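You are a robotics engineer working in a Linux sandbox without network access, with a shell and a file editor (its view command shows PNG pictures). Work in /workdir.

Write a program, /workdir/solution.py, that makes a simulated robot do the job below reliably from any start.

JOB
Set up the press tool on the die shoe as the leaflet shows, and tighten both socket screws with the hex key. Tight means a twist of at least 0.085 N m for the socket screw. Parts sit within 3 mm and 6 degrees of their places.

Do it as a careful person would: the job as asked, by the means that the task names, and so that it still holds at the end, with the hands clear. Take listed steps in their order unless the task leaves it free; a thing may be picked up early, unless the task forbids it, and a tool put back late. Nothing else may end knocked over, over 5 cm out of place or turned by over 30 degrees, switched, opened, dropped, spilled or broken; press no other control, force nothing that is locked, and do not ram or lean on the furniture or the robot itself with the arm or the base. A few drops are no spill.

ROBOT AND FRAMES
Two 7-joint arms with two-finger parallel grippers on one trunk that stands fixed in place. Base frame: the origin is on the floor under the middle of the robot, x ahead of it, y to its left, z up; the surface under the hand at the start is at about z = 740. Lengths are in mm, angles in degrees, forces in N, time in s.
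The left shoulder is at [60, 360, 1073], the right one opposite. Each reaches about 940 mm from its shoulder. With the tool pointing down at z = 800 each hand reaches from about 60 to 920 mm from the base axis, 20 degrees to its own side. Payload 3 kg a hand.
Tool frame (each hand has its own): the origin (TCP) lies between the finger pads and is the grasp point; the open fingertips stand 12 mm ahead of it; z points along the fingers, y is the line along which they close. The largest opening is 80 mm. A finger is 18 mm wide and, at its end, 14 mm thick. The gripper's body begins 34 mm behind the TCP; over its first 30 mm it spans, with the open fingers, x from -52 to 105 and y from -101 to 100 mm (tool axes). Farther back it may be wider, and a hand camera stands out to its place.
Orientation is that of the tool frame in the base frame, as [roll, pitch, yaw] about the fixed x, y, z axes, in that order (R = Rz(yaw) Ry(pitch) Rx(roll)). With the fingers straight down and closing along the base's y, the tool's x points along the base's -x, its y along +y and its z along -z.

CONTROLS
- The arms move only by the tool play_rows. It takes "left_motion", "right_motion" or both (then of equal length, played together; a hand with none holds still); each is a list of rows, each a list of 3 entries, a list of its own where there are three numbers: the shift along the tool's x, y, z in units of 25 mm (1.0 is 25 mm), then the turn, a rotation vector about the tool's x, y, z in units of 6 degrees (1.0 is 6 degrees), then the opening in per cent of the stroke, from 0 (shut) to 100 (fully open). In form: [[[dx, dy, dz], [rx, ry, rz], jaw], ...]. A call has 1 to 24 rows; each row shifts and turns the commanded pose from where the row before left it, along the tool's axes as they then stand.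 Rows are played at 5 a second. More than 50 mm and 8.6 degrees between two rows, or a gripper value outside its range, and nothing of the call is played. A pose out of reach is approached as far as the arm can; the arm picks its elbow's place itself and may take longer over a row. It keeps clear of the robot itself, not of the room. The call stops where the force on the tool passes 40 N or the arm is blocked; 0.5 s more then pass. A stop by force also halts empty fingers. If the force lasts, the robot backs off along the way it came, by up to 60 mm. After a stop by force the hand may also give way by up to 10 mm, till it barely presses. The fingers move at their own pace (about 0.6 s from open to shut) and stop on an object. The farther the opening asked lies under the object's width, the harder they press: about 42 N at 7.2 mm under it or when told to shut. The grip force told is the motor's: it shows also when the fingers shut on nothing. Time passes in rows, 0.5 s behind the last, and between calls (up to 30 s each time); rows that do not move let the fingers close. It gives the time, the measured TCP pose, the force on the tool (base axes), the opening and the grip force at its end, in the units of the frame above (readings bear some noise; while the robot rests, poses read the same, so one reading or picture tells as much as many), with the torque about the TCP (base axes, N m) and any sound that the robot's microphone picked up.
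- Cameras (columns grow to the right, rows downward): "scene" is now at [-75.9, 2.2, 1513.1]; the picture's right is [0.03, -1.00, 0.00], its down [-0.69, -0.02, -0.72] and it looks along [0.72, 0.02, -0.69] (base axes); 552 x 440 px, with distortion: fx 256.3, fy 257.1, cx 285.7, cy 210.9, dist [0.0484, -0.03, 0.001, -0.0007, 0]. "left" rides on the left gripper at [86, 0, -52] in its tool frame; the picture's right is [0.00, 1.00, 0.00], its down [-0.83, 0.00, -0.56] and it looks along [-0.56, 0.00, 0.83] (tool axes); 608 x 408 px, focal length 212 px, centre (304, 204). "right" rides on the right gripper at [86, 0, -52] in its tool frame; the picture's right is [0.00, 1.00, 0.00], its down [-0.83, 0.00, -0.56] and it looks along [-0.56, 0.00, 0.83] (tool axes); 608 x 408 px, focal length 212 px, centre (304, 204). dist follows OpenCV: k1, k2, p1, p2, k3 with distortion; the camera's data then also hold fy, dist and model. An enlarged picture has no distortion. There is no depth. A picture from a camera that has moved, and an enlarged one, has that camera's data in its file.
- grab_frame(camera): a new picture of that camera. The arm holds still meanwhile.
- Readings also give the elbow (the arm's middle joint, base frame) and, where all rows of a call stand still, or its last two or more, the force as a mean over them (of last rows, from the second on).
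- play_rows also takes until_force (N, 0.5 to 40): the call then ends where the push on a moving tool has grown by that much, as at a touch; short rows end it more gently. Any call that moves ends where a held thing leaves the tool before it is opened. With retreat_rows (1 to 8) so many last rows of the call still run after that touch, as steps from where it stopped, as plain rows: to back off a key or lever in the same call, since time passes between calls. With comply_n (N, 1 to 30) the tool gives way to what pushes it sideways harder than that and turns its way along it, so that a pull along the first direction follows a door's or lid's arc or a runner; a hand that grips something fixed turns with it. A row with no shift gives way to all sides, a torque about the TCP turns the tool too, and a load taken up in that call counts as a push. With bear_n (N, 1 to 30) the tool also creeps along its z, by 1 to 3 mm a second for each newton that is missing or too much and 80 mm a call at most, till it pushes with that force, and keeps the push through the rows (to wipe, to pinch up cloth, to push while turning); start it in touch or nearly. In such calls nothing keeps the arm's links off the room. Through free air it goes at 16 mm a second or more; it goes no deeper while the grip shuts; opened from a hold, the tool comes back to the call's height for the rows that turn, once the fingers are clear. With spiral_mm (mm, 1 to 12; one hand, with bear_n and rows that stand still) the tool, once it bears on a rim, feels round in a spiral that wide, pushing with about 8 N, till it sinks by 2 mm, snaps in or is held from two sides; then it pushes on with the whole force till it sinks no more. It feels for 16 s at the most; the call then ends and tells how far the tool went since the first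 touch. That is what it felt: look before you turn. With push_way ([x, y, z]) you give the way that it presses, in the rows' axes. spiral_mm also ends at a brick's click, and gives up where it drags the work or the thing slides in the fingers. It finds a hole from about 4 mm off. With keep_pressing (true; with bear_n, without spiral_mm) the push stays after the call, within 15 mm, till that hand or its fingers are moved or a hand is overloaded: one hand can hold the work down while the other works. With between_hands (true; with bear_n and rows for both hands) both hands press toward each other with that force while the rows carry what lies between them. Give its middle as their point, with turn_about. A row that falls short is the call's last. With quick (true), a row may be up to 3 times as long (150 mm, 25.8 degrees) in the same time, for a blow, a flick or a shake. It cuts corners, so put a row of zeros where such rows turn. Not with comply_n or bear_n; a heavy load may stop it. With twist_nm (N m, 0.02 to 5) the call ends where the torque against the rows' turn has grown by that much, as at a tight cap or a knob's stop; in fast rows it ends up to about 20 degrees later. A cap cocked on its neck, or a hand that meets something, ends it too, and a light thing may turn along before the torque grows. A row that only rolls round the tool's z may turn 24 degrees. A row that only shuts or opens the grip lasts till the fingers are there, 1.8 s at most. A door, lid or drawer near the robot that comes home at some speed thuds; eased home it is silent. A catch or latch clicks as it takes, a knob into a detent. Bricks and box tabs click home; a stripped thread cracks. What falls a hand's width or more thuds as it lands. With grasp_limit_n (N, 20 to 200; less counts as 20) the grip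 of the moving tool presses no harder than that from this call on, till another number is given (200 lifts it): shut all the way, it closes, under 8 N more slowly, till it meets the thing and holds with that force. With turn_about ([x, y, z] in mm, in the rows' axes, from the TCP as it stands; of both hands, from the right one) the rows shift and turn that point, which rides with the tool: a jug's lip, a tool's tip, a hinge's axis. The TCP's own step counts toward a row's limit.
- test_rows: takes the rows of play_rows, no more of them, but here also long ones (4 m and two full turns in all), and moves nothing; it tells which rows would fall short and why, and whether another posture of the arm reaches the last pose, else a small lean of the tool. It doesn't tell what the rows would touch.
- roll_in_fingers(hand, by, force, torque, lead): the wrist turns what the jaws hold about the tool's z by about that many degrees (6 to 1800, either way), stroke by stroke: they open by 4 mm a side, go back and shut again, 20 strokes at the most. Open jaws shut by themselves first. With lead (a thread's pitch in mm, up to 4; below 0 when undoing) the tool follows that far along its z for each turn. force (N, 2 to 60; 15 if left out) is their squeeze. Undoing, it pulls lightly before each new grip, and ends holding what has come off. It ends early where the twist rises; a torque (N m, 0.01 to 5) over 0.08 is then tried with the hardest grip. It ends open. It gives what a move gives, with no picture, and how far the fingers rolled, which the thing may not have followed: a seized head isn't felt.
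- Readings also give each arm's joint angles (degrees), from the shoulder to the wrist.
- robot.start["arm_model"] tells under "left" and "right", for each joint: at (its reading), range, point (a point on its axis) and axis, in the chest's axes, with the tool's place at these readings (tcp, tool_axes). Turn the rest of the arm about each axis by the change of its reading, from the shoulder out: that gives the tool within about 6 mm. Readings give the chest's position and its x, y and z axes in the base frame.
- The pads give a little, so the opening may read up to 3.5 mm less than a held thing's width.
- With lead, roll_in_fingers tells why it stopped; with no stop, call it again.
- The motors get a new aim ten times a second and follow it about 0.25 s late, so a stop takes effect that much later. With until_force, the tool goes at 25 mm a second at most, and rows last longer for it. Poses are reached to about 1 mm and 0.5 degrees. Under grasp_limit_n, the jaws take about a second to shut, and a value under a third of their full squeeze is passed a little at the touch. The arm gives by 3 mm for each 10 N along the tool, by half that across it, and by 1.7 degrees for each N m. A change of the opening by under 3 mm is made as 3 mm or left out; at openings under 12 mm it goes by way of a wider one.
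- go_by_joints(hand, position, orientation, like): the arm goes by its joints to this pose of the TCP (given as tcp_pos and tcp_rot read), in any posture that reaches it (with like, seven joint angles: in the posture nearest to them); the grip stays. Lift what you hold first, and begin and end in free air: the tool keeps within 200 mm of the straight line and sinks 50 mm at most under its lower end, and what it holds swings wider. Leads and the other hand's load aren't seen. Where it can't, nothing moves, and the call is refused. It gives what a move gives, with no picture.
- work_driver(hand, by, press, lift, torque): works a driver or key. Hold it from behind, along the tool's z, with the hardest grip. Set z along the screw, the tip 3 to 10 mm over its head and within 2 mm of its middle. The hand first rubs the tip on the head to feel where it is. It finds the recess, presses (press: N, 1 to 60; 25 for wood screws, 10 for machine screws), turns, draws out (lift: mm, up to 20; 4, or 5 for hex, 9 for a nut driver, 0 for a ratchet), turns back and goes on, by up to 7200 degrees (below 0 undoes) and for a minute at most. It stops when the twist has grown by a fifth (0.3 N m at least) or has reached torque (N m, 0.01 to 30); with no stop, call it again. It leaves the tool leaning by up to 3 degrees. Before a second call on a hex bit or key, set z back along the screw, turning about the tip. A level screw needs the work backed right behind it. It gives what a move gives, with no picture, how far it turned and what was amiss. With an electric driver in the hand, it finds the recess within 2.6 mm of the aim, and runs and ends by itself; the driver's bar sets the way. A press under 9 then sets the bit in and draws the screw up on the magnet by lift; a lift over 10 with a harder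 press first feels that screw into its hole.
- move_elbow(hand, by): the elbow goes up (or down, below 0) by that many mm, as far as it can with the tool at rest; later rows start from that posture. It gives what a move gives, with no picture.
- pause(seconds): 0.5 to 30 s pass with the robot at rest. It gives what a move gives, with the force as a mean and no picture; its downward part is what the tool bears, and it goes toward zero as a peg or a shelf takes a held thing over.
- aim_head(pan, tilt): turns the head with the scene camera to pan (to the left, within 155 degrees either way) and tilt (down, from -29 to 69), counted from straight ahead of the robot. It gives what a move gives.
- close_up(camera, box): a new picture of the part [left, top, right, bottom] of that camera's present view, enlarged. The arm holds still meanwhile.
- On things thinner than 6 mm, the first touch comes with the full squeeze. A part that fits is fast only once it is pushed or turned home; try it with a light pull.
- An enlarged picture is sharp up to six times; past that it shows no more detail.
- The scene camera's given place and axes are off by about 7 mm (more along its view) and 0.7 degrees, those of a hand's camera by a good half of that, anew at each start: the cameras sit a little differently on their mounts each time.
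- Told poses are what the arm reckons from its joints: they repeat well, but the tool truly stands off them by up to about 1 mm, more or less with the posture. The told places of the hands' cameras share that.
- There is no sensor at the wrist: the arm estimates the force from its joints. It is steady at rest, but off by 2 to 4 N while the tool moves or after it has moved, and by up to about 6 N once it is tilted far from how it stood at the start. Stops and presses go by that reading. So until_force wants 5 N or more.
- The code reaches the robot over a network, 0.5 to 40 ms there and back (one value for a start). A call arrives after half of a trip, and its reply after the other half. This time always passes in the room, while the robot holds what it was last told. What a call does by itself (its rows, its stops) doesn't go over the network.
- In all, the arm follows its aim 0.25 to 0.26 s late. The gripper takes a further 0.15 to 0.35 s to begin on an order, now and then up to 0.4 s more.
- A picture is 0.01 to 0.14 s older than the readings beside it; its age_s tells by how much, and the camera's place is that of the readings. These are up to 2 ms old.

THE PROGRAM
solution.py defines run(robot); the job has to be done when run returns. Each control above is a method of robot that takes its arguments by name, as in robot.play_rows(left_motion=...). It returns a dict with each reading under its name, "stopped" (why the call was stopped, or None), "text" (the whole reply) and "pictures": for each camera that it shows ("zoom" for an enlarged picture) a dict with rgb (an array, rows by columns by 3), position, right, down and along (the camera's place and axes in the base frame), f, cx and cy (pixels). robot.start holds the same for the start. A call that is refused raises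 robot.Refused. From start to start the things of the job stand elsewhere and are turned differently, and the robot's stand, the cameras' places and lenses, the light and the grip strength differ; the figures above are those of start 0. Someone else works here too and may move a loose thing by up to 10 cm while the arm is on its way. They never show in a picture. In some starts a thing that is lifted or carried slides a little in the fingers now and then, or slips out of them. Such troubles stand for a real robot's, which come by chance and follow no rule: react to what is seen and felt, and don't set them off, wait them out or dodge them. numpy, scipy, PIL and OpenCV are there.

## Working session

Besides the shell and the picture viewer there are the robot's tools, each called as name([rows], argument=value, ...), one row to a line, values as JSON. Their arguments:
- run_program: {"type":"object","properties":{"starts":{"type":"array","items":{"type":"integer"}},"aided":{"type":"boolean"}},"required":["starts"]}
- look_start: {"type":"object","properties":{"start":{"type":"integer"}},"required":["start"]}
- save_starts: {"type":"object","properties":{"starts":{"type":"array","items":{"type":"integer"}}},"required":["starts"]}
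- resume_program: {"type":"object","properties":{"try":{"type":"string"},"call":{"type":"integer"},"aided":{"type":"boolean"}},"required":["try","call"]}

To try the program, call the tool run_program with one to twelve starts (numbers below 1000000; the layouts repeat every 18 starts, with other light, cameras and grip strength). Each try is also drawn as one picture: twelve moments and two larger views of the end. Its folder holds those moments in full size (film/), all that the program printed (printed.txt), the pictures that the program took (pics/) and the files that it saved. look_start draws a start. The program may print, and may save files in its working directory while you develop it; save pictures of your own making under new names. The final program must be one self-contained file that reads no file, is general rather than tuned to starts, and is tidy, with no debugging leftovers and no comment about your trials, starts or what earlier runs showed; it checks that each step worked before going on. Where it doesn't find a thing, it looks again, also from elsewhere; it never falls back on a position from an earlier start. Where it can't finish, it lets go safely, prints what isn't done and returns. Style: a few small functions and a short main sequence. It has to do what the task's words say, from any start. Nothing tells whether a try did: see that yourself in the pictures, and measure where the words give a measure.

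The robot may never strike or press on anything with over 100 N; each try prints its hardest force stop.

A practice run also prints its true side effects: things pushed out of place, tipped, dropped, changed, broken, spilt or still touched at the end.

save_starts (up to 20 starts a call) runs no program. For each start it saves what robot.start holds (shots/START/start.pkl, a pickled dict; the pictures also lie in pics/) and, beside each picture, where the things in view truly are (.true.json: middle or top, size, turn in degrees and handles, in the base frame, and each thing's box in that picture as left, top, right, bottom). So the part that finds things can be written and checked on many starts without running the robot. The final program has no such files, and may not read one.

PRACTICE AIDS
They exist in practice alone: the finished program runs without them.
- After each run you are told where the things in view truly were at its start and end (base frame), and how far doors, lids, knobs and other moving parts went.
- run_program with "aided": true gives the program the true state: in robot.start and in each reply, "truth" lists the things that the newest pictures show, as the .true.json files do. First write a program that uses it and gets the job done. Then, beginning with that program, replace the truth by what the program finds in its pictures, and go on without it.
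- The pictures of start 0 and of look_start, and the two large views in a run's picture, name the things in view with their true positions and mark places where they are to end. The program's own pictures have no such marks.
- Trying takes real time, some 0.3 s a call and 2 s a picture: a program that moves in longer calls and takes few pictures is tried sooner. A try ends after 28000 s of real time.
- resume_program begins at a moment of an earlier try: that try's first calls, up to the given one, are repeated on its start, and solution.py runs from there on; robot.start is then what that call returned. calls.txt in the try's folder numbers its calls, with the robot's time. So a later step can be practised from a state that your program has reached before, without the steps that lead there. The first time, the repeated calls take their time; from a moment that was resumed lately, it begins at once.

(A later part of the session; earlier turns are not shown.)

```bash
cd /workdir && cat dev/p2_arm.py && cat dev/wrap.py dev/mk.sh dev/lg.py dev/off.py
```

```text
# ---- Moving

class Arm:
    """An arm with its hand camera. Moves are given for its tip: the TCP, or the foot of what it holds."""

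    def __init__(self, robot, side):
        self.robot, self.side, self.sign = robot, side, 1 if side == 'left' else -1
        self.mount, self.twist = np.array([86.4, 0., -52.]), np.eye(3)
        self.tip, self.tilt, self.held, self.shoe = np.zeros(3), 0., 0., None
        self.read(robot.start)
        self.jaw = min(80., self.width)

    def read(self, reply):
        self.pos = np.array(reply[self.side + '_tcp_pos'], float)
        self.rot = Rotation.from_euler('xyz', reply[self.side + '_tcp_rot'], degrees=True).as_matrix()
        self.width, self.torque = reply[self.side + '_gripper_width'], reply[self.side + '_ft_torque'][2]
        self.joints = np.array(reply[self.side + '_joint angles'])
        self.yaw = self.wrap(np.degrees(np.arctan2(-self.rot[0, 1], self.rot[1, 1])))

    @property
    def point(self):
        return self.pos + self.rot @ self.tip

    def wrap(self, yaw):
        """The same yaw, as near as can be to the middle of the wrist's range."""
        return (yaw + 45 * self.sign + 180) % 360 - 180 - 45 * self.sign

    def turns_to(self, yaw):
        return abs(self.wrap(yaw) + 45 * self.sign) <= 140

    def outward(self, point):
        return np.r_[point[:2] - [60, 360 * self.sign], 0]

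    def lean(self, point, below=0.):
        """How far the tool has to lean outward for a tip, so far below the TCP, to reach the point."""
        length = 210 + below
        reach = np.sqrt(719 ** 2 - (point[2] + length - 1073) ** 2) + 85
        return np.degrees(np.clip((np.linalg.norm(self.outward(point)) - reach) / length, 0, .7))

    def site(self, x, y, z):
        """A point given from the middle of the shoe's top, as this arm has measured the shoe."""
        return self.shoe[:3] + turn([0, 0, self.shoe[3] - 90]) @ [x, y, z]

    def play(self, rows, **options):
        """Plays the rows and tells whether they ran to their end."""
        rows = [[list(np.divide(shift, 25)), list(np.divide(spin, 6)), self.jaw / .8] for shift, spin in rows]
        for i in range(0, len(rows), 24):
            reply = self.robot.play_rows(**{self.side + '_motion': rows[i:i + 24]}, **options)
            self.read(reply)
            if self.width < self.held - 3:
                self.held, self.tip = 0., np.zeros(3)
                raise Trouble('it slipped out of the fingers')
            if reply['stopped']:
                return False
        return True

    def stay(self, count, **options):
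        return self.play([(0 * UP, 0 * UP)] * count, **options)

    def rows(self, goal, yaw, tilt, step):
        out = self.outward(goal)
        lean = np.cross(out, UP) / np.linalg.norm(out) * self.lean(goal, self.tip[2]) * (tilt == 0)
        first = np.r_[self.yaw, self.tilt, Rotation.from_matrix(self.rot @ down(self.yaw, self.tilt).T).as_rotvec(degrees=True)]
        change, way = np.r_[yaw, tilt, lean] - first, goal - self.point
        count = int(max(1, np.ceil(np.linalg.norm(way) / step), np.ceil(np.linalg.norm(change) / 6.5)))
        pos, rot, rows = self.pos, self.rot, []
        for share in np.arange(1, count + 1) / count:
            angles = first + change * share
            aim = turn(angles[2:]) @ down(*angles[:2])
            shift = np.round(rot.T @ (self.point + way * share - aim @ self.tip - pos), 1)
            spin = np.round(Rotation.from_matrix(rot.T @ aim).as_rotvec(degrees=True), 1)
            pos, rot = pos + rot @ shift, rot @ turn(spin)
            rows.append((shift, spin))
        return rows

    def move(self, goal, yaw=None, tilt=0., step=35.):
        """Goes straight to the goal through free air."""
        goal, yaw = np.array(goal, float), self.yaw if yaw is None else self.wrap(yaw)
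        for _ in range(3):
            rows = self.rows(goal, yaw, tilt, step) + [(0 * UP, 0 * UP)]
            self.tilt = tilt
            if not self.play(rows) or np.linalg.norm(self.point - goal) < 1.5:
                break
        if np.linalg.norm(self.point - goal) > 10:
            raise Trouble(f'the {self.side} arm did not get to {goal.round()}')

    def lower(self, goal, force=6., step=5.):
        """Goes slowly toward the goal till it touches, and tells how far above the goal it ended."""
        self.play(self.rows(np.array(goal, float), self.yaw, self.tilt, step), until_force=force)
        return self.point[2] - goal[2]

    def unwind(self):
        """Brings the joints back to an easy posture at the same pose if the shoulder has wound up."""
        out = self.outward(self.pos)
        bearing = -self.sign * np.degrees(np.arctan2(out[1], out[0]))
        if abs(self.joints[0] - bearing) > 75 and not self.held:
            note('unwind', self.joints)
            self.rise(CLEAR + 170)
            orientation = Rotation.from_matrix(self.rot).as_euler('xyz', degrees=True)
            like = [bearing, 20, 0, 110, 0, 60, bearing + self.sign * self.yaw]
            self.read(self.robot.go_by_joints(hand=self.side, position=list(self.pos), orientation=list(orientation), like=like))
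            note('unwound', self.joints)

    def rise(self, height, step=35.):
        if self.point[2] < height - 2:
            self.move([*self.point[:2], height], tilt=self.tilt, step=step)

    def travel(self, goal, yaw, height, step=35.):
        """Goes up to the height, across, and on to the goal."""
        self.rise(height, step)
        self.move([*goal[:2], max(height, goal[2])], yaw, step=step)
        if goal[2] < height:
            self.move(goal, yaw, step=step)

    def grip(self, opening):
        self.jaw, self.held = float(opening), 0.
        if opening:
            self.tip = np.zeros(3)
        self.stay(2)

    def look(self, centre=None, half=20.):
        """A picture of the box round the centre, or the whole picture."""
        lens = np.array([[0., 1., 0.], [-.8266, 0., -.5628], [-.5628, 0., .8266]]).T
        camera = View(None, self.pos + self.rot @ self.mount, self.rot @ lens @ self.twist, 212., [304, 204])
        box = [0, 0, 608, 408]
        if centre is not None:
            corners = np.clip(camera.project(centre + half * (np.indices((2, 2, 2)).reshape(3, -1).T * 2 - 1)), 0, box[2:])
            box = np.r_[np.floor(corners.min(0)), np.ceil(corners.max(0))] if np.ptp(corners, axis=0).min() > 15 else box
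        picture = self.robot.close_up(camera=self.side, box=[int(b) for b in box])['pictures']['zoom']
        axes = np.stack([picture['right'], picture['down'], picture['along']], 1)
        return View(picture['rgb'], camera.pos, axes @ self.twist, picture['f'], [picture['cx'], picture['cy']])

    def in_hand(self, view):
        """The view as from a hand that points straight down at the origin, as it stands now."""
        level = down() @ self.rot.T
        return [View(view.rgb, level @ (view.pos - self.pos), level @ view.axes, view.f, view.centre)]


def calibrate(arm, shoe):
    """Measures the shoe, and how the hand camera sits on its mount, from five sides."""
    shots = []
    for x, y, z, yaw in (-20, 40, 150, 0), (0, 0, 110, -70), (10, -30, 80, 0), (-35, 0, 130, 90), (20, 0, 70, 90):
        arm.move(shoe[:3] + [x, -y * arm.sign, z], -yaw * arm.sign)
        shots.append((arm.look(shoe[:3] + [15, 0, 0], np.array([35, 72, 0])), arm.rot))

    def views(x):
        return [View(v.rgb, v.pos + rot @ x[:3], v.axes @ turn(x[3:6]), v.f, v.centre) for v, rot in shots]

    def holes(pose):
        return pose[:3] + (SHOE_HOLES * [1, 1, 0]) @ turn([0, 0, pose[3]]).T

    def misses(x):
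        return np.ravel([(v.project(holes(x[6:])) - pixels) * 150 / v.f for v, pixels in zip(views(x), seen)])

    pattern = SHOE._replace(grain=1.4, edges=SHOE.edges[abs(SHOE.edges[:, :2] / [70, 50]).max(1) < 1])
    x = np.r_[np.zeros(6), shoe[:4]]
    for span in 14, 3, 1:
        seen = [v.project(holes(fit([v], pattern, np.r_[x[6:], 0], [span, span, span / 2, 1, 0])[0])) for v in views(x)]
        x = least_squares(lambda x: np.r_[misses(x), 3 * (x[8] - shoe[2])], x, loss='soft_l1', f_scale=.3).x
    if misses(x).std() > .6:
        raise Trouble(f'the {arm.side} camera could not measure the shoe')
    arm.mount, arm.twist, arm.shoe = arm.mount + x[:3], arm.twist @ turn(x[3:6]), x[6:]
    note('cal', arm.side, x, misses(x).std())


def clearance(tcp, yaw, opening, obstacles):
    """The least gap between the hand and upright cylinders given as (x, y, top, radius)."""
    # Fingers, body and camera as boxes: from x, to x, half width, height of the underside over the TCP.
    back, front, side, under = np.array([[-9, 9, opening / 2 + 15, -12], [-11, 11, opening / 2 + 27, 10], [-25, 25, 103, 33],
                                         [-52, -25, 17, 45], [70, 112, 15, 30], [25, 85, 8, 66]]).T
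    x, y, _ = ((obstacles[:, :3] - tcp) @ down(yaw)).T[:, :, None]
    beside = np.hypot(np.maximum(0, np.maximum(back - x, x - front)), np.maximum(0, abs(y) - side)) - obstacles[:, 3:]
    return np.maximum(beside, tcp[2] + under - obstacles[:, 2:3]).min()


# ==== dev wrapper
import pickle, contextlib, sys, time, traceback
np.set_printoptions(precision=2, suppress=True, linewidth=200)
G = dict(wall={}, t0=time.time(), calls=0, t=0, views=[], states={}, truth=[], last=None)
def note(*a): print('  ', G['calls'], *a, flush=True)
class Spy:
    def __init__(s, r): s.r = r; s.start = r.start; s.Refused = r.Refused
    def __getattr__(s, k):
        def f(**kw):
            t0 = time.time(); rep = getattr(s.r, k)(**kw); G['wall'][k] = G['wall'].get(k, 0) + time.time() - t0; G['calls'] += 1; G['t'] = rep.get('t', G['t']); G['last'] = rep
            if k == 'close_up': G['truth'] = rep.get('truth', [])
            if rep.get('stopped') and not {'until_force', 'twist_nm'} & set(kw) or 'spiral_mm' in kw: note('STOP', str(rep['stopped'])[:150], rep['text'].split('head pan')[1].split('\n', 1)[1:] if 'spiral_mm' in kw else '')
            for side in 'left', 'right':
                q = rep.get(side + '_joint angles')
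                if q and int(q[0] / 45) != G.get(side, 0): G[side] = int(q[0] / 45); note('q', side, q, rep[side + '_tcp_pos'])
            if 'out of reach' in rep.get('text', ''): note('SHORT', rep['text'].split('out of reach')[1][:150].split('\n')[0])
            return rep
        return f
_look = Arm.look
def look(s, *a):
    v = _look(s, *a); tag = sys._getframe(1).f_code.co_name
    G['views'].append(dict(rgb=cv2.imencode('.jpg', v.rgb, [1, 97, cv2.IMWRITE_JPEG_SAMPLING_FACTOR, cv2.IMWRITE_JPEG_SAMPLING_FACTOR_444])[1], pos=v.pos, axes=v.axes, f=v.f, centre=v.centre,
        tag='%d %s' % (G['calls'], tag), tp=s.pos, tR=s.rot, truth=G['truth'], tip=s.tip, side=s.side))
    if s.held and G['truth']:
        t = min(G['truth'], key=lambda t: np.linalg.norm(t['centre'] - s.pos)); note('TRUE in hand', t['name'], (s.rot.T @ (t['centre'] - s.pos)).round(1), t['tilt'], 'w', s.width)
    return v
Arm.look = look
ALL = {p.name: p for p in list(globals().values()) if isinstance(p, Part)}
def snap(c):
    G['states'][G['calls']] = dict(arms=[{k: v for k, v in a.__dict__.items() if k != 'robot'} for a in c.arms],
        things=[(t.part.name, t.pose, t.score) for t in c.things], built=[(t.part.name, t.pose, t.score) for t in c.built])
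def restore(robot, run, call):
    st = pickle.load(open('/workdir/runs/%s/log.pkl' % run, 'rb'))[-1]['states'][call]; c = Cell(robot); G['calls'] = call; G['last'] = robot.start
    for a, d in zip(c.arms, st['arms']): a.__dict__.update(d)
    c.things, c.built = ([Thing(ALL[n], p, s) for n, p, s in st[k]] for k in ('things', 'built'))
    return c
def step(f):
    def g(c, *a):
        snap(c); print('==', G['calls'], 't', G['t'], a and (a[0].name, *a[1:]), flush=True); return f(c, *a)
    return g
Cell.install, Cell.tighten = step(Cell.install), step(Cell.tighten)
job = run
def run(robot):
    with open('log.txt', 'w') as f, contextlib.redirect_stdout(f):
        try: job(Spy(robot))
        except Exception: traceback.print_exc(file=f)
        finally: print('END', G['calls'], G['t'], {k: int(v) for k, v in G['wall'].items()}, int(time.time() - G['t0'])); pickle.dump(G['views'] + [dict(states=G['states'])], open('log.pkl', 'wb'))
    print(''.join(l for l in open('log.txt') if l[0] not in ' =')[:1500], end='')
#!/bin/bash
# mk.sh [test snippet]: builds the logging version
cd /workdir; cat dev/p1_eye.py dev/p2_arm.py dev/p3_job.py dev/wrap.py $1 > solution.py; python3 -c "import solution"
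import sys; sys.path.insert(0,'/workdir/dev')
from core import *
def log(run):
    L=pickle.load(open(f'/workdir/runs/{run}/log.pkl','rb')); out=[]
    for d in L:
        if 'rgb' in d:
            v=View(cv2.imdecode(d['rgb'],1),d['pos'],d['axes'],d['f'],d['centre']); v.__dict__.update({k:x for k,x in d.items() if k not in ('rgb',)}); out.append(v)
    return out,{k:x for d in L if 'rgb' not in d for k,x in d.items()}
def sheet(views,cols=4,w=int(__import__("os").environ.get("W",300)),out='/tmp/m.png'):
    ims=[]
    for i,v in views:
        im=cv2.rotate(v.rgb[:,:,::-1],cv2.ROTATE_180); s=w/max(im.shape[:2]); im=cv2.resize(im,None,fx=s,fy=s,interpolation=cv2.INTER_AREA)
        cv2.putText(im,'%d %s'%(i,v.tag),(2,12),0,.42,(0,255,255),1); ims.append(im)
    h=max(i.shape[0] for i in ims); M=np.zeros((h*((len(ims)+cols-1)//cols),w*cols,3),np.uint8)
    for k,im in enumerate(ims): M[k//cols*h:k//cols*h+im.shape[0],k%cols*w:k%cols*w+im.shape[1]]=im
    cv2.imwrite(out,M)
if __name__=='__main__':
    V,_=log(sys.argv[1])
    if len(sys.argv)==2: print(' | '.join('%d %s'%(i,v.tag) for i,v in enumerate(V)))
    else: sheet([(int(i),V[int(i)]) for i in sys.argv[2:]])
import sys,time; sys.path.insert(0,'/workdir/dev')
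import lg, sv, p1_eye as E
from p1_eye import *
np.set_printoptions(precision=2,suppress=True,linewidth=220)
def conv(v):
    w=View(v.rgb,v.pos,v.axes,v.f,v.centre)
    for k in ('tag','tp','tR','truth'): setattr(w,k,getattr(v,k,None))
    return w
P={p.name:p for p in vars(E).values() if isinstance(p,Part)}
def draw(v,shape,pose,col=(0,255,0),im=None):
    im=np.ascontiguousarray(v.rgb[:,:,::-1]).copy() if im is None else im
    pose=np.array(pose,float); al=axis_of(pose); eye=v.pos-pose[:3]; ac=np.cross(eye if shape.round else UP,al); ac/=np.linalg.norm(ac)
    e=shape.edges[shape.edges[:,6]*(eye@al)>=0]
    for u in v.project(pose[:3]+e[:,:3]@np.stack([al,ac,np.cross(al,ac)])): cv2.circle(im,(int(u[0]),int(u[1])),1,col,-1)
    return im
def tile(ims,cols=2,w=608,out='/tmp/m.png'):
    ims=[cv2.resize(i,None,fx=w/608,fy=w/608,interpolation=cv2.INTER_AREA) for i in ims]
    h=max(i.shape[0] for i in ims); w=max(i.shape[1] for i in ims); M=np.zeros((h*((len(ims)+cols-1)//cols),w*cols,3),np.uint8)
    for k,im in enumerate(ims): M[k//cols*h:k//cols*h+im.shape[0],k%cols*w:k%cols*w+im.shape[1]]=im
    cv2.imwrite(out,M)
```

```bash
cd /workdir && cat dev/p3_job.py
```

```text
# ---- The job

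class Thing(namedtuple('Thing', 'part pose score')):
    """A part as it was last seen."""

    @property
    def upright(self):
        return self.pose[4] > 45

    @property
    def lying(self):
        return self.part.shape.round and not self.upright

    @property
    def top(self):
        return self.pose[:3] + UP * (self.part.shape.width if self.lying else self.part.shape.height) / 2

    def cylinders(self):
        length, width = self.part.shape[:2]
        along = np.linspace(-1, 1, int(2 * length / width)) * max(0, length - width) / 2
        return [[*(self.top + s * axis_of(self.pose) * [1, 1, 0]), width / 2] for s in along]


class Cell:
    """The two arms, the loose things that they know of, and what is built so far."""

    def __init__(self, robot):
        self.left, self.right = self.arms = Arm(robot, 'left'), Arm(robot, 'right')
        self.busy, self.things, self.built, self.lost = self.right, [], [], None

    def other(self, arm):
        return self.left if arm is self.right else self.right

    def park(self, arm):
        home = np.array([560., 480. * arm.sign, 1030.])
        if np.linalg.norm(arm.pos - home) > 20:
            arm.travel(home, -45 * arm.sign, CLEAR + 60)

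    def use(self, arm):
        """Makes room for this arm."""
        self.busy = arm
        self.park(self.other(arm))
        arm.unwind()
        return arm

    def obstacles(self, without=None):
        """The things on the bench, the shoe and the leaflet behind it, as upright cylinders."""
        fixed = [[*self.busy.site(215, y, 200), 15] for y in range(-150, 151, 20)]
        fixed += [[*self.busy.site(x, y, 0), 10] for x in range(-50, 51, 10) for y in range(-90, 91, 10)]
        things = [thing for thing in self.things + self.built if thing is not without and thing.score > SURE]
        return np.array(fixed + [cylinder for thing in things for cylinder in thing.cylinders()])

    def find_shoe(self):
        for x, y in (540, 0), (560, -200), (560, 180), (400, 0):
            self.use(self.right).travel(np.array([x, y, 1050.]), 0, CLEAR)
            shoe, match = fit([self.right.look()], SHOE, [x + 100, y, SHOE_TOP, 90, 0], [200, 220, 0, 10, 0], .8)
            note('shoe', shoe, match)
            if match > SURE:
                break
        else:
            raise Failure('the die shoe is not in sight')
        for arm in self.arms:
            self.use(arm).travel(shoe[:3] + [-20, 0, 200], 0, CLEAR)
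            calibrate(arm, shoe)

    def survey(self, centre, wanted, closely):
        """Looks at the place from four sides and notes what stands there; closely, also where the wanted part lies."""
        arm = self.use(self.left if centre[1] > self.right.shoe[1] + 80 else self.right)
        centre, half, views = np.r_[min(centre[0], arm.shoe[0]), centre[1], BOARD + 25], np.array([180, 140, 10]), []
        arm.jaw = 80.
        for yaw in np.array([90, 0, -90, -180]) * arm.sign:
            arm.travel(centre + turn([0, 0, yaw]) @ [-25, 0, 200], yaw, CLEAR)
            views.append(arm.look(centre, half))
        parts = {part: None for part, _, _ in PLAN[len(self.built):] if (part in PLATES) == (wanted in PLATES)}
        if wanted not in PLATES:
            sought = [(part, 90, {BENCH, BOARD, BOARD - part.sunk}) for part in parts] + [(HANDLE, 0, [BOARD + 66])]
            decks = [thing.top[2] for thing in self.built if not thing.part.shape.round]
            sought += closely * [(wanted, 0, [BENCH, BOARD + 1] + decks[-1:]), (wanted, 90, [SHOE_TOP - 14])]
        else:
            sought = [(part, 0, [BENCH + 2, BENCH + 13, BOARD - 2]) for part in parts]
        found = [Thing(part, *result) for part, pitch, floors in sought for result in
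                 search(views, part.tints, above(part.shape, part.sunk * bool(pitch)), centre, half[:2], floors, pitch, 4)]
        self.things = [thing for thing in self.things if (thing.part in PLATES) != (wanted in PLATES)
                       or (abs(thing.pose[:2] - centre[:2]) > half[:2] - 5).any()]
        for thing in sorted(found, key=lambda thing: -thing.score):
            rivals = [t for t in self.things + self.built if np.linalg.norm(t.top - thing.top) < 10]
            if thing.score > (.2 if thing.part is wanted and closely else SURE) and not rivals:
                self.things.append(thing)
        note('survey', centre, [(t.pose.round().tolist(), round(float(t.score), 2)) for t in self.things if t.part is wanted], len(self.things))

    def candidates(self, part):
        """The things that may be such a part: first where one was lost, then the known ones, then everywhere."""
        racks = [self.right.site(-38, y, 0) for y in ((240, 0, -235) if part in PLATES else (-235, 0, 240))]
        farther = [self.right.site(-180, y, 0) for y in (-130, 130, -390)]
        places = [(None, False), (racks[0], False)] + [(place, True) for place in racks + farther]
        if self.lost is not None:
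            places, self.lost = [(self.lost, True)] + places, None
        for centre, closely in places:
            if centre is not None:
                self.survey(centre, part, closely)
            things = [thing for thing in self.things if thing.part is part]
            yield from sorted(things, key=lambda thing: -thing.score - (thing.lying and thing.score > SURE))

    def grasps(self, arm, thing):
        """The ways (TCP, yaw, opening) to take the thing from above, the one with the most room first."""
        part, shape, axis = thing.part, thing.part.shape, axis_of(thing.pose * [1, 1, 1, 1, 0])
        tcp, ways = thing.top + UP * (12 - part.hold), []
        if thing.upright:
            ways = [(tcp, yaw, shape.width, -abs(arm.wrap(yaw) + 90 * arm.sign) / 100) for yaw in range(0, 360, 5)]
        elif not thing.lying:
            ways = [(tcp + (5 * down(yaw)[:, 0] if part is not HANDLE else 0), yaw, shape.width, -abs(arm.wrap(yaw) + 45 * arm.sign) / 100)
                    for yaw in thing.pose[3] + np.array([0, 180])]
        else:
            tcp = thing.pose[:3] + UP * max(3, 12.7 - shape.width / 2)
            ways = [(tcp - axis * max(0, part.hold + 11 - shape.length / 2), thing.pose[3] + flip, shape.width, -flip / 60) for flip in (0, 180)]
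            ways += [(tcp + np.cross(UP, axis) * side * max(2, 12.5 - shape.width / 2), thing.pose[3] + flip, shape.length, -10)
                     for side in (-1, 1) for flip in (90, -90) if shape.length < 70]
        obstacles, rated = self.obstacles(thing), []
        for tcp, yaw, width, liking in ways:
            for spare in 14, 8, 4:
                gap = clearance(tcp, yaw, width + spare, obstacles[obstacles[:, 2] > tcp[2] - 9])
                if arm.turns_to(yaw):
                    rated.append((min(gap, 2) * 8 + min(gap, 8) + spare / 3 + liking, tcp, yaw, width + spare))
        return [grasp[1:] for grasp in sorted(rated, key=lambda grasp: -grasp[0])]

    def inspect(self, arm, thing, yaw, height):
        """Looks at the thing from beside and from over it, and returns it as it is seen now."""
        shape, over = thing.part.shape, np.r_[thing.pose[:2], height]
        half = abs(axis_of(thing.pose)) * shape.length / 2 + shape.width / 2 + 6
        arm.travel(np.r_[over[:2] + 55 * down(yaw)[:2, 1], max(CLEAR, height)], yaw, CLEAR)
        views = [arm.look(thing.pose[:3], half)]
        arm.move([*over[:2], arm.point[2]])
        if height < CLEAR:
            arm.lower(over, 8)
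        views.append(arm.look(thing.pose[:3], half))
        if not thing.upright:
            seen = [Thing(thing.part, *fit_lying(views, shape, thing.pose, [3, 3, 3, 4, 3]))]
        else:
            seen = [Thing(part, *fit(views, above(part.shape, part.sunk), np.r_[thing.top - UP * part.shape.height / 2, 0, 90], [5, 5, 4, 0, 0]))
                    for part in ([PIN, SCREW] if thing.part in (PIN, SCREW) else [thing.part])]
            if min(score([view], above(shape, thing.part.sunk), seen[0].pose[None], .3)[0] for view in views) < .1:
                seen = [t._replace(score=0.) for t in seen if t.part is thing.part] + [t for t in seen if t.part is not thing.part]
        note('inspect', thing.pose, [(t.part.name, t.pose.round(1).tolist(), round(float(t.score), 2)) for t in seen])
        return max(seen, key=lambda thing: thing.score)

    def take(self, arm, thing, grasps):
        """Lowers the open hand round the thing, in another way if it meets something, and grips."""
        height, tried = arm.pos[2], []
        for tcp, yaw, opening in grasps:
            if len(tried) > 3 or any(np.linalg.norm(tcp - t) < 1 and opening > o - 8 for t, o in tried):
                continue
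            note('grasp', arm.side, tcp, yaw, opening)
            tried.append((tcp, opening))
            arm.jaw = opening
            if abs(arm.wrap(yaw) - arm.yaw) > 12:
                arm.rise(CLEAR)
            arm.move([*tcp[:2], arm.pos[2]], yaw)
            if arm.lower(tcp, 8) < 2.5:
                break
            arm.rise(height)
        else:
            raise Trouble(f'the fingers meet something beside the {thing.part.name}')
        arm.grip(0)
        if arm.width < max(4, opening - 22):
            raise Trouble(f'the fingers did not get the {thing.part.name}')
        arm.held = arm.width
        arm.tip = arm.rot.T @ (2 * thing.pose[:3] - thing.top - arm.pos) * [not thing.upright, 0, 1]

    def pick(self, part, takers):
        """Finds a loose part of the kind and lifts it. Returns the arm and the thing as it lay."""
        for thing in self.candidates(part):
            able = [arm for arm in self.arms if arm.lean(thing.top) < 6] or [min(self.arms, key=lambda arm: arm.lean(thing.top))]
            arm = self.use(min(able, key=lambda arm: np.linalg.norm(arm.outward(thing.top))
                               - 1000 * ((self.other(arm) if thing.lying else arm) in takers)))
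            _, yaw, arm.jaw = self.grasps(arm, thing)[0]
            self.things = [t for t in self.things if t is not thing]
            thing = self.inspect(arm, thing, yaw, thing.top[2] + 50)
            if thing.part is part and thing.score > SURE:
                self.take(arm, thing, self.grasps(arm, thing))
                arm.rise(arm.point[2] + part.sunk + 8, 7)
                return arm, thing
            self.things += [thing] * int(thing.score > SURE)
        raise Failure(f'the {part.name} is not in sight')

    def carry(self, arm, goal, yaw, radius):
        """Takes what the hand holds to over the goal, no higher than the things on the way ask."""
        obstacles = self.obstacles()
        way = np.linspace(arm.point, goal, 30)[:, None, :2]
        near = (np.linalg.norm(way - obstacles[:, :2], axis=2).min(0) < obstacles[:, 3] + radius + 30) & (obstacles[:, 2] < CLEAR)
        height = max(CLEAR - 40 - arm.tip[2], BOARD + 42, goal[2], *(obstacles[near, 2] + 9))
        arm.travel(np.r_[goal[:2], height], yaw, height, 25)

    def set_down(self, arm, thing):
        """Puts what the hand holds on the free bench in front of the shoe, where both arms reach it."""
        shape, spot = thing.part.shape, arm.site(-135, 0, BENCH - SHOE_TOP)
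        yaw = arm.yaw - thing.pose[3] if thing.lying else -90 * arm.sign
        self.carry(arm, spot, yaw, 0 if thing.upright else shape.length / 2)
        arm.lower(spot + 8 * UP)
        arm.lower(spot - 3 * UP, 5, 2)
        pose = np.r_[arm.point + thing.top - thing.pose[:3], 0 if thing.lying else 90, 90 * thing.upright]
        note('set down', pose)
        arm.grip(min(80, arm.width + 14))
        arm.rise(CLEAR + 20)
        self.things.append(Thing(thing.part, pose, 1.))

    def hand_over(self, giver, thing):
        """Turns a part that was lying upright and lets the other hand take it by its top."""
        taker, part, yaw = self.other(giver), thing.part, -90 * giver.sign
        giver.tip = giver.tip - [0, 0, part.shape.width / 2]
        spot = giver.site(-150, 0, 130)
        giver.travel(spot, yaw, spot[2], 25)
        giver.move(spot, yaw, 90)
        taker.unwind()
        taker.jaw = part.shape.width + 12
        thing = Thing(part, np.r_[spot, 0, 90], 1.)
        taker.travel(thing.top + [0, -80 * giver.sign, 90], -yaw, CLEAR + 150)
        thing = self.inspect(taker, thing, -yaw, thing.top[2] + 65)
        if thing.score < .2:
            raise Trouble(f'the {part.name} does not show in the {giver.side} hand')
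        self.take(taker, thing._replace(part=part), [(thing.top + UP * (12 - part.hold), -yaw, taker.jaw)])
        giver.grip(part.shape.width + 14)
        giver.move(giver.point - 90 * giver.rot[:, 2], yaw, 90)
        giver.move(giver.point - 130 * giver.rot[:, 2] + 60 * UP, yaw)
        return self.use(taker)

    def fetch(self, part, x, y):
        """Returns an arm that reaches the place and holds the part the right way up."""
        leans = [arm.lean(arm.site(x, y, part.mouth), part.shape.height) for arm in self.arms]
        takers = [arm for arm, lean in zip(self.arms, leans) if lean <= max(min(leans), 8 if part is SCREW else 2.5)]
        for _ in range(4):
            arm, thing = self.pick(part, takers)
            if not thing.lying and arm in takers:
                return arm
            if thing.lying and axis_of(thing.pose) @ arm.rot[:, 0] < -.9 and self.other(arm) in takers:
                return self.hand_over(arm, thing)
            self.set_down(arm, thing)
        raise Trouble(f'no arm got hold of the {part.name}')

    def sight(self, arm, part, mouth, yaw):
        """Looks at the held part and its hole from two sides. Corrects the tip for sliding; returns where the hole is."""
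        shape, shots = part.shape, []
        for heading in (0, yaw) if part.hole else (yaw,):
            arm.move(mouth + 16 * UP, heading)
            shots.append((arm.look(arm.point + UP * (shape.length / 2 - 10), np.array([12, 12, shape.length / 2 + 18])), arm.rot))
        in_hand = arm.in_hand(shots[-1][0])
        pose = fit(in_hand, shape, [0, 0, shape.length / 2 - arm.tip[2], 0, 90], [0, 1, 0, 0, 0])[0]
        drops = np.arange(-1.5, part.hold, .25)
        matches = score(in_hand, shape._replace(edges=shape.edges[shape.edges[:, 3] == 0]), pose - np.outer(drops, [0, 0, 1, 0, 0]), .3)
        note('slide', '%.2f' % pose[1], drops[matches.argmax()], '%.2f %.2f' % (matches.max(), matches[drops < 1.5].max()))
        if matches.max() > matches[drops < 1.5].max() + .1:
            arm.tip = arm.tip + drops[matches.argmax()] * UP
        if not part.hole:
            return mouth
        views = [View(v.rgb, v.pos - np.clip(pose[1], -.6, .6) * rot[:, 1], v.axes, v.f, v.centre) for v, rot in shots]
        hole, match = fit(views, ring(part.hole), np.r_[mouth, 0, 0], [1.5, 1.5, 1.5, 0, 0])
        note('hole', hole[:3] - mouth, '%.2f' % match)
        return hole[:3] if match > .4 and np.linalg.norm(hole[:3] - mouth) < 3.5 else mouth

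    def insert(self, arm, part, x, y):
        """Puts the held part into its hole or over the pillars, and lets go."""
        mouth, yaw = arm.site(x, y, part.mouth), arm.shoe[3] - 90 - 90 * arm.sign
        end = arm.site(x, y, part.foot + (8 if part is SPRING else -1))[2]
        inside = mouth[2] - (part.mouth - part.foot) / 4
        self.carry(arm, mouth + 16 * UP, 0 if part.hole else yaw, 0 if part.shape.round else 75)
        for attempt in range(4):
            aim = self.sight(arm, part, mouth, yaw) if part.shape.round else mouth
            for height in 9, 3:
                arm.lower(aim + height * UP, 8, 3)
            note('aim', arm.point - aim)
            arm.lower([*aim[:2], end], step=4)
            note('in', arm.point - aim, '%.1f' % (arm.point[2] - end))
            if arm.point[2] > inside and part.foot < 0:
                arm.stay(6, bear_n=12, comply_n=2)
            if arm.point[2] > inside and attempt:
                arm.stay(4, bear_n=8, spiral_mm=attempt + 1)
                note('spiral', arm.point - aim)
                arm.lower([*arm.point[:2], end], step=4)
            if arm.point[2] < inside:
                break
            arm.move([*arm.point[:2], mouth[2] + 16], yaw, step=8)
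        else:
            raise Trouble(f'the {part.name} does not go in')
        if part is not SPRING and arm.point[2] > end + 1.5:
            arm.stay(8, bear_n=17 if part.foot < 0 else 6, comply_n=2)
            note('bear', arm.point - aim, '%.1f' % (arm.point[2] - end))
        arm.grip(part.shape.width + 11)
        arm.rise(CLEAR + 20)

    def placed(self, arm, part, x, y):
        """The part as it is seen at its place, or None."""
        shape, views = part.shape, []
        guess = np.r_[arm.site(x, y, part.foot + shape.height / 2), arm.shoe[3], 90 * shape.round]
        top, hidden = Thing(part, guess, 0).top, part.mouth - part.foot if part.hole else 0
        shown = shape.height - hidden
        arm.jaw = 60.
        for aside in -35, 35:
            arm.travel(np.r_[top[:2] + [-50, aside], max(CLEAR, top[2] + 70)], 0, CLEAR)
            views.append(arm.look(top - UP * (shown / 2 - 4), np.array([16, 16, shown / 2 + 12] if shape.round else [30, 78, 8])))
        spans = [1.5, 1.5, 9, 0, 0] if shape.round else [1.5, 1.5, 9, 1, 2]
        thing = Thing(part, *fit(views, above(shape, hidden) if shape.round else shape, guess + [0, 0, 6, 0, 0], spans))
        note('placed', thing.pose - guess, '%.2f' % thing.score)
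        return thing._replace(score=1.) if thing.score > .23 and np.linalg.norm(thing.pose[:2] - guess[:2]) < 3 else None

    def press(self, arm, thing):
        """Pushes the part home with the shut fingertips."""
        arm.jaw = 0.
        arm.travel(np.r_[thing.top[:2], max(CLEAR, thing.top[2] + 45)], -90 * arm.sign, CLEAR)
        arm.lower(thing.top + 6 * UP, step=4)
        for force in (12, 22, 30) if thing.part.foot < 0 else (10,):
            arm.stay(7, bear_n=force, comply_n=2)
        note('press', arm.pos - thing.top - 12.3 * UP)
        arm.stay(3, bear_n=1)
        arm.rise(CLEAR + 20)

    def seated(self, arm, part, x, y):
        """Whether the part sits at its place. One that stands proud is pushed home."""
        for _ in range(3):
            thing = self.placed(self.use(arm), part, x, y)
            if thing is None:
                return False
            if thing.top[2] < arm.site(x, y, part.foot + part.shape.height + 1.5)[2]:
                self.built.append(thing)
                self.things = [t for t in self.things if np.linalg.norm(t.top - thing.top) > 10]
                return True
            self.press(arm, thing)
        raise Failure(f'the {part.name} does not go home')

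    def let_go(self):
        """Puts down whatever the hands hold and lifts them clear. Notes where to look for it."""
        self.lost = self.busy.pos
        for arm in self.other(self.busy), self.busy:
            if arm.held:
                arm.travel(arm.site(-135, 40 * arm.sign, CLEAR - SHOE_TOP), arm.yaw, CLEAR)
                arm.lower(np.r_[arm.point[:2], BENCH - 3], 5)
                self.lost = arm.point
            if arm.jaw == 0:
                arm.grip(min(80, arm.width + 12))
            arm.rise(CLEAR + 20)

    def install(self, part, x, y):
        for _ in range(6):
            arm = min(self.arms, key=lambda arm: arm.lean(arm.site(x, y, 0)) + .01 * (arm is not self.busy))
            try:
                arm = self.fetch(part, x, y)
                self.insert(arm, part, x, y)
                self.lost = arm.pos
            except Trouble as trouble:
                print(f'{part.name}: {trouble}; looking again')
                self.let_go()
            if self.seated(arm, part, x, y):
                self.lost = None
                return
        raise Failure(f'the {part.name} could not be fitted')

    def find_tip(self, arm):
        """Measures where the key's tip hangs; it can swing and slide between the pads. Returns the picture."""
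        view = arm.look(arm.pos + arm.rot @ [0, 0, 52], np.array([30, 30, 58]))
        pose, match = fit(arm.in_hand(view), KEY_TIP, np.r_[down() @ arm.tip, 0, 90], [6, 2, 5, 0, 0])
        note('tip', down() @ pose[:3], '%.2f' % match)
        if match > .5:
            arm.tip = down() @ pose[:3]
        return view

    def draw_out(self, arm, height):
        """Lifts the key out of a socket. It binds while it is twisted, so it is eased back into its play first."""
        for spin in -5, -3, 7, -10:
            arm.play([(-UP / 2, spin / 2 * UP)] * 2 + [(0 * UP, 0 * UP)])
            if arm.play(arm.rows(np.r_[arm.point[:2], height], arm.yaw, 0, 4), until_force=9):
                return
            note('binds', arm.point, arm.torque)
        raise Trouble('the key sticks in the screw')

    def stroke(self, arm, head):
        """Sets the key into the screw head and turns it by up to four flats. Returns the head's place and whether it resisted."""
        out = arm.outward(head)
        start = np.degrees(np.arctan2(out[1], out[0])) + 170
        arm.travel(head + 17 * UP, start, head[2] + 17 if np.linalg.norm(arm.point[:2] - head[:2]) < 9 else SHOE_TOP + 105)
        pose, match = fit([self.find_tip(arm)], above(SCREW.shape, 24.5), np.r_[head - 15 * UP, 0, 90], [2, 2, 0, 0, 0])
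        note('head', pose[:2] - head[:2], '%.2f' % match)
        head = pose[:3] + 15 * UP if match > SURE else head
        arm.move(head + 6 * UP)
        arm.lower(head - 10 * UP, 5, 3)
        z0 = arm.point[2]
        if abs(arm.tip[0]) > 1:
            arm.play(arm.rows(arm.point, arm.yaw - 61, 0, 9), bear_n=5, twist_nm=.3)
            arm.tip[0] = 0
            arm.play(arm.rows(np.r_[head[:2], arm.point[2]], arm.yaw, 0, 1))
        resisted = not arm.play([(0 * UP, 12.3 * UP)] * round((arm.yaw - start + 246) / 12.3), bear_n=5, twist_nm=.3)
        note('stroke', '%.1f: %.1f>%.1f' % (head[2] - SHOE_TOP - SOCKET, z0 - SHOE_TOP, arm.point[2] - SHOE_TOP), arm.point[:2] - head[:2], resisted, '%.0f' % (start - arm.yaw), arm.torque, arm.width)
        depth = head[2] - arm.point[2]
        self.draw_out(arm, head[2] + 19)
        return head - UP * max(0, depth - SOCKET), resisted and depth > SOCKET - 2

    def tighten(self):
        """Runs both screws down by turns, so that the shank plate stays level, and puts the key back."""
        arm, thing = self.pick(HANDLE, [self.right])
        home, yaw = np.r_[thing.pose[:2], BOARD], arm.yaw
        arm.tip = arm.tip + [0, 0, 87]
        heads = [thing.top for thing in self.built if thing.part is SCREW]
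        stops, i = [0, 0], 1
        for _ in range(50):
            heads[i], resisted = self.stroke(arm, heads[i])
            stops[i] = (stops[i] + 1) * resisted
            if min(stops) >= 2:
                break
            if stops[1 - i] <= stops[i] and (resisted or heads[i][2] < heads[1 - i][2] - 1.2):
                i = 1 - i
        arm.travel(home + 16 * UP, yaw, SHOE_TOP + 105)
        hole, match = fit([self.find_tip(arm)], ring(3.), np.r_[home, 0, 0], [2, 2, 0, 0, 0])
        note('holder', hole[:3] - home, match)
        arm.lower(hole[:3] + 4 * UP, step=3)
        note('key back', arm.lower(hole[:3] - 22 * UP, step=4))
        arm.grip(34)
        arm.rise(CLEAR + 60)
        if min(stops) < 2:
            raise Failure('the screws did not get tight')


def run(robot):
    cell = Cell(robot)
    try:
        cell.find_shoe()
        for step in PLAN:
            cell.install(*step)
        cell.tighten()
        print('The press tool is set up and both screws are tight.')
    except (Failure, Trouble, robot.Refused) as trouble:
        print(f'Not finished, {trouble}. Not fitted: {[part.name for part, _, _ in PLAN[len(cell.built):]]}; screws not tight.')
        cell.let_go()
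    for arm in cell.arms:
        cell.park(arm)
```

```bash
cd /workdir && ls runs | tail -20; ls runs/036_start2; nproc; free -g; cat dev/t16.py; sed -n 1,200p runs/036_start2/log.txt | cut -c1-220 | tail -70
```

```text
028_start3
028_start4
028_start5
028_start6
028_start7
029_start2
030_start2
031_start2
032_start4
033_start8
033_start9
034_start4
035_start4
036_start2
036_start3
036_start6
036_start7
036_start8
036_start9
037_start7
calls.txt
film
film.png
log.pkl
log.txt
pics
printed.txt
solution.py
2
               total        used        free      shared  buff/cache   available
Mem:               3           0           3           0           0           3
Swap:              0           0           0
def job(robot):
    c = restore(robot, RUN, CALL)
    for a in c.arms: a.read(robot.start)
    part, x, y = PLAN[len(c.built)]
    arm = c.fetch(part, x, y)
    mouth, yaw = arm.site(x, y, part.mouth), arm.shoe[3] - 90 - 90 * arm.sign
    c.carry(arm, mouth + 16 * UP, 0, 0)
    aim = c.sight(arm, part, mouth, yaw); print('AIM', aim.tolist(), arm.tip.tolist())
    for dy in 0, .5, -.5, 1, -1:
        for dx in 0, .5, -.5, 1, -1:
            g = aim + [dx, dy, 0]
            arm.lower(g + 7 * UP, 12, 3); arm.lower(g + 3 * UP, 8, 2); a = arm.point - aim
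            arm.lower(g - 4 * UP, 5, 2); b = arm.point - aim
            print('tap', dx, dy, a, b, 'IN' if b[2] < -2.5 else '', G['last']['right_contact_force'])
            arm.lower(arm.point + 6 * UP, 12, 3)
    c.sight(arm, part, mouth, yaw)
RUN, CALL = '036_start7', 518
   242 hole [-0.09 -0.13  0.66] 0.57
   244 aim [ 0.36 -0.22  2.94]
   245 in [  0.47   0.79 -22.85] 1.8
   246 bear [  1.48   1.67 -23.55] 1.1
   253 placed [-0.38 -0.04  0.48  0.    0.  ] 0.54
== 253 t 401.2 ('guide pillar', 0, -58)
   257 inspect [ 816.77 -257.64  800.15    0.     90.  ] [('guide pillar', [816.8, -258.2, 800.2, 0.0, 90.0], 0.57)]
   257 grasp right [ 816.82 -258.23  849.18] 90 26
   265 TRUE in hand guide pillar [ 0.7 -0.1 48.6] 0 w 11.3
   267 TRUE in hand guide pillar [ 0.4  0.2 48.5] 0 w 11.3
   267 slide 0.11 0.5 0.28 0.28
   267 hole [ 0.07 -0.12  0.25] 0.56
   269 aim [ 0.42 -0.38  3.54]
   270 in [ -0.29   0.12 -23.26] 1.0
   276 placed [-0.56 -0.04  0.29  0.    0.  ] 0.53
== 276 t 433.3 ('stripper plate', 0, 0)
   287 survey [699.92 260.33 791.  ] [([703.0, 261.0, 765.0, 270.0, 0.0], 0.72)] 11
   292 inspect [702.53 260.74 764.93 270.01   0.  ] [('stripper plate', [702.7, 261.1, 765.1, 270.0, 0.0], 0.61)]
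   292 grasp left [702.72 266.11 772.62] 270.03647325465437 58
   297 STOP stopped in row 6 (left hand): the held thing left the tool; the commanded pose is now the measured one 
stripper plate: it slipped out of the fingers; looking again
   303 placed [-0.42 -0.04 -4.6  -0.09  0.5 ] 0.20
   311 survey [703.1 265.7 791. ] [([732.0, 256.0, 760.0, 269.0, 0.0], 0.55)] 11
   316 inspect [732.27 255.85 760.47 269.47   0.  ] [('stripper plate', [732.5, 255.8, 759.8, 269.8, 1.0], 0.42)]
   316 grasp left [732.51 260.78 767.28] 269.7550440962433 48
   319 grasp left [732.47 250.78 767.28] 449.7550440962433 48
stripper plate: the fingers meet something beside the stripper plate; looking again
   329 placed [-0.41 -0.08 -4.55 -1.5  -1.07] 0.19
   337 survey [732.5 250.4 791. ] [([732.0, 256.0, 761.0, 90.0, 0.0], 0.57)] 11
   342 inspect [732.25 255.91 760.56  89.52   0.  ] [('stripper plate', [732.5, 255.6, 759.4, 89.9, -1.3], 0.41)]
   342 grasp left [732.51 260.63 766.93] 269.91441537775796 48
   345 grasp left [732.49 250.63 766.93] 89.91441537775798 48
stripper plate: the fingers meet something beside the stripper plate; looking again
   352 q left [47.0, 47.2, -21.9, 79.4, 18.7, 57.2, 21.6] [687.9, -14.6, 880.5]
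   356 placed [-0.06 -0.16 -4.78 -0.19  0.41] 0.20
   359 q left [36.9, 26.3, -31.6, 98.7, 15.6, 59.4, 0.0] [707.3, 250.6, 991.2]
   364 survey [732.6 251.  791. ] [([732.0, 256.0, 760.0, 269.0, 0.0], 0.56)] 11
   366 q left [52.4, 38.0, -47.1, 108.5, 36.6, 49.7, 76.4] [677.3, 256.2, 882.7]
   369 q left [42.6, 52.3, -40.3, 93.3, 41.3, 50.3, 75.6] [732.5, 256.3, 813.0]
   370 inspect [732.22 255.95 760.18 269.49   0.  ] [('stripper plate', [732.0, 255.5, 760.9, 268.9, -0.5], 0.43)]
   370 grasp left [731.94 250.5  768.42] 448.8501019269543 48
   373 grasp left [732.14 260.49 768.42] 268.8501019269543 48
stripper plate: the fingers meet something beside the stripper plate; looking again
   380 q left [48.4, 47.1, -23.8, 80.0, 20.8, 57.0, 20.1] [687.8, -13.8, 883.0]
   383 placed [ 0.15 -0.06 -4.99 -0.11  0.43] 0.21
   386 q left [38.5, 26.5, -34.4, 99.2, 17.3, 59.7, -1.8] [706.1, 260.4, 991.9]
   391 survey [731.4 260.4 791. ] [([732.0, 256.0, 760.0, 90.0, 0.0], 0.57)] 11
   393 q left [52.9, 38.5, -47.5, 108.3, 36.9, 49.6, 76.2] [678.1, 255.4, 881.4]
   397 q left [42.7, 52.6, -40.6, 93.0, 41.6, 50.7, 75.3] [732.9, 256.1, 812.4]
   398 inspect [732.27 255.84 759.76  89.57   0.  ] [('stripper plate', [732.0, 255.7, 760.4, 269.0, -0.7], 0.43)]
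   398 grasp left [731.93 250.68 767.91] 448.9816943550007 48
   401 grasp left [732.11 260.68 767.91] 268.9816943550007 48
stripper plate: the fingers meet something beside the stripper plate; looking again
   408 q left [49.2, 47.5, -24.8, 79.8, 21.6, 57.5, 19.6] [686.5, -14.2, 881.7]
   411 placed [-0.47  0.16 -4.8  -0.76 -0.41] 0.21
   414 q left [37.7, 26.5, -33.4, 99.0, 16.5, 59.5, -1.2] [707.4, 260.2, 991.5]
   419 survey [732.2 260.3 791. ] [([732.0, 256.0, 761.0, 89.0, 0.0], 0.56)] 11
   421 q left [53.6, 38.9, -48.3, 108.4, 37.5, 49.7, 75.5] [677.6, 255.8, 881.3]
   424 q left [43.0, 52.7, -41.1, 93.0, 42.5, 51.2, 74.4] [732.0, 256.1, 812.9]
   425 inspect [732.26 255.89 760.55  89.41   0.  ] [('stripper plate', [731.9, 255.4, 760.9, 88.8, 0.4], 0.43)]
   425 grasp left [731.84 250.38 768.41] 88.8031277204513 48
   428 grasp left [732.04 260.38 768.41] 268.8031277204513 48
   429 q left [45.2, 45.6, -43.8, 94.2, 37.3, 55.6, 77.2] [732.1, 250.7, 882.0]
   430 q left [24.7, 36.9, -18.6, 96.3, 14.3, 49.1, -65.8] [731.5, 258.9, 881.8]
stripper plate: the fingers meet something beside the stripper plate; looking again
   435 q left [49.4, 48.0, -25.3, 79.1, 21.8, 57.9, 20.0] [688.4, -14.8, 881.7]
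   438 placed [-0.25 -0.09 -4.75 -0.15  0.55] 0.20
Not finished, the stripper plate could not be fitted. Not fitted: ['stripper plate', 'die spring', 'die spring', 'punch plate', 'small punch', 'small punch', 'large punch', 'shank plate', 'socket screw', 'socket screw'];
   441 q left [28.5, -3.9, -41.6, 128.5, -3.1, 54.5, -56.5] [560.7, 480.4, 1029.8]
END 441 801.8
```

View /workdir/start0/pics/000_scene.png

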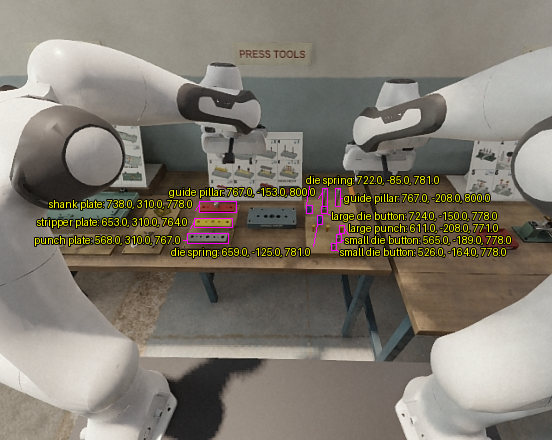

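```bash
cd /workdir && W=600 python3 dev/lg.py 036_start2 72 73 74 75 78 79 && python3 - <<'E'
import cv2
im=cv2.imread('/tmp/m.png'); print(im.shape)
E
grep -v " q \| TRUE" runs/036_start7/log.txt | cut -c1-200 | sed -n '/stripper plate.., 0, 0/,$p' | head -150
```

```text
(806, 2400, 3)
```

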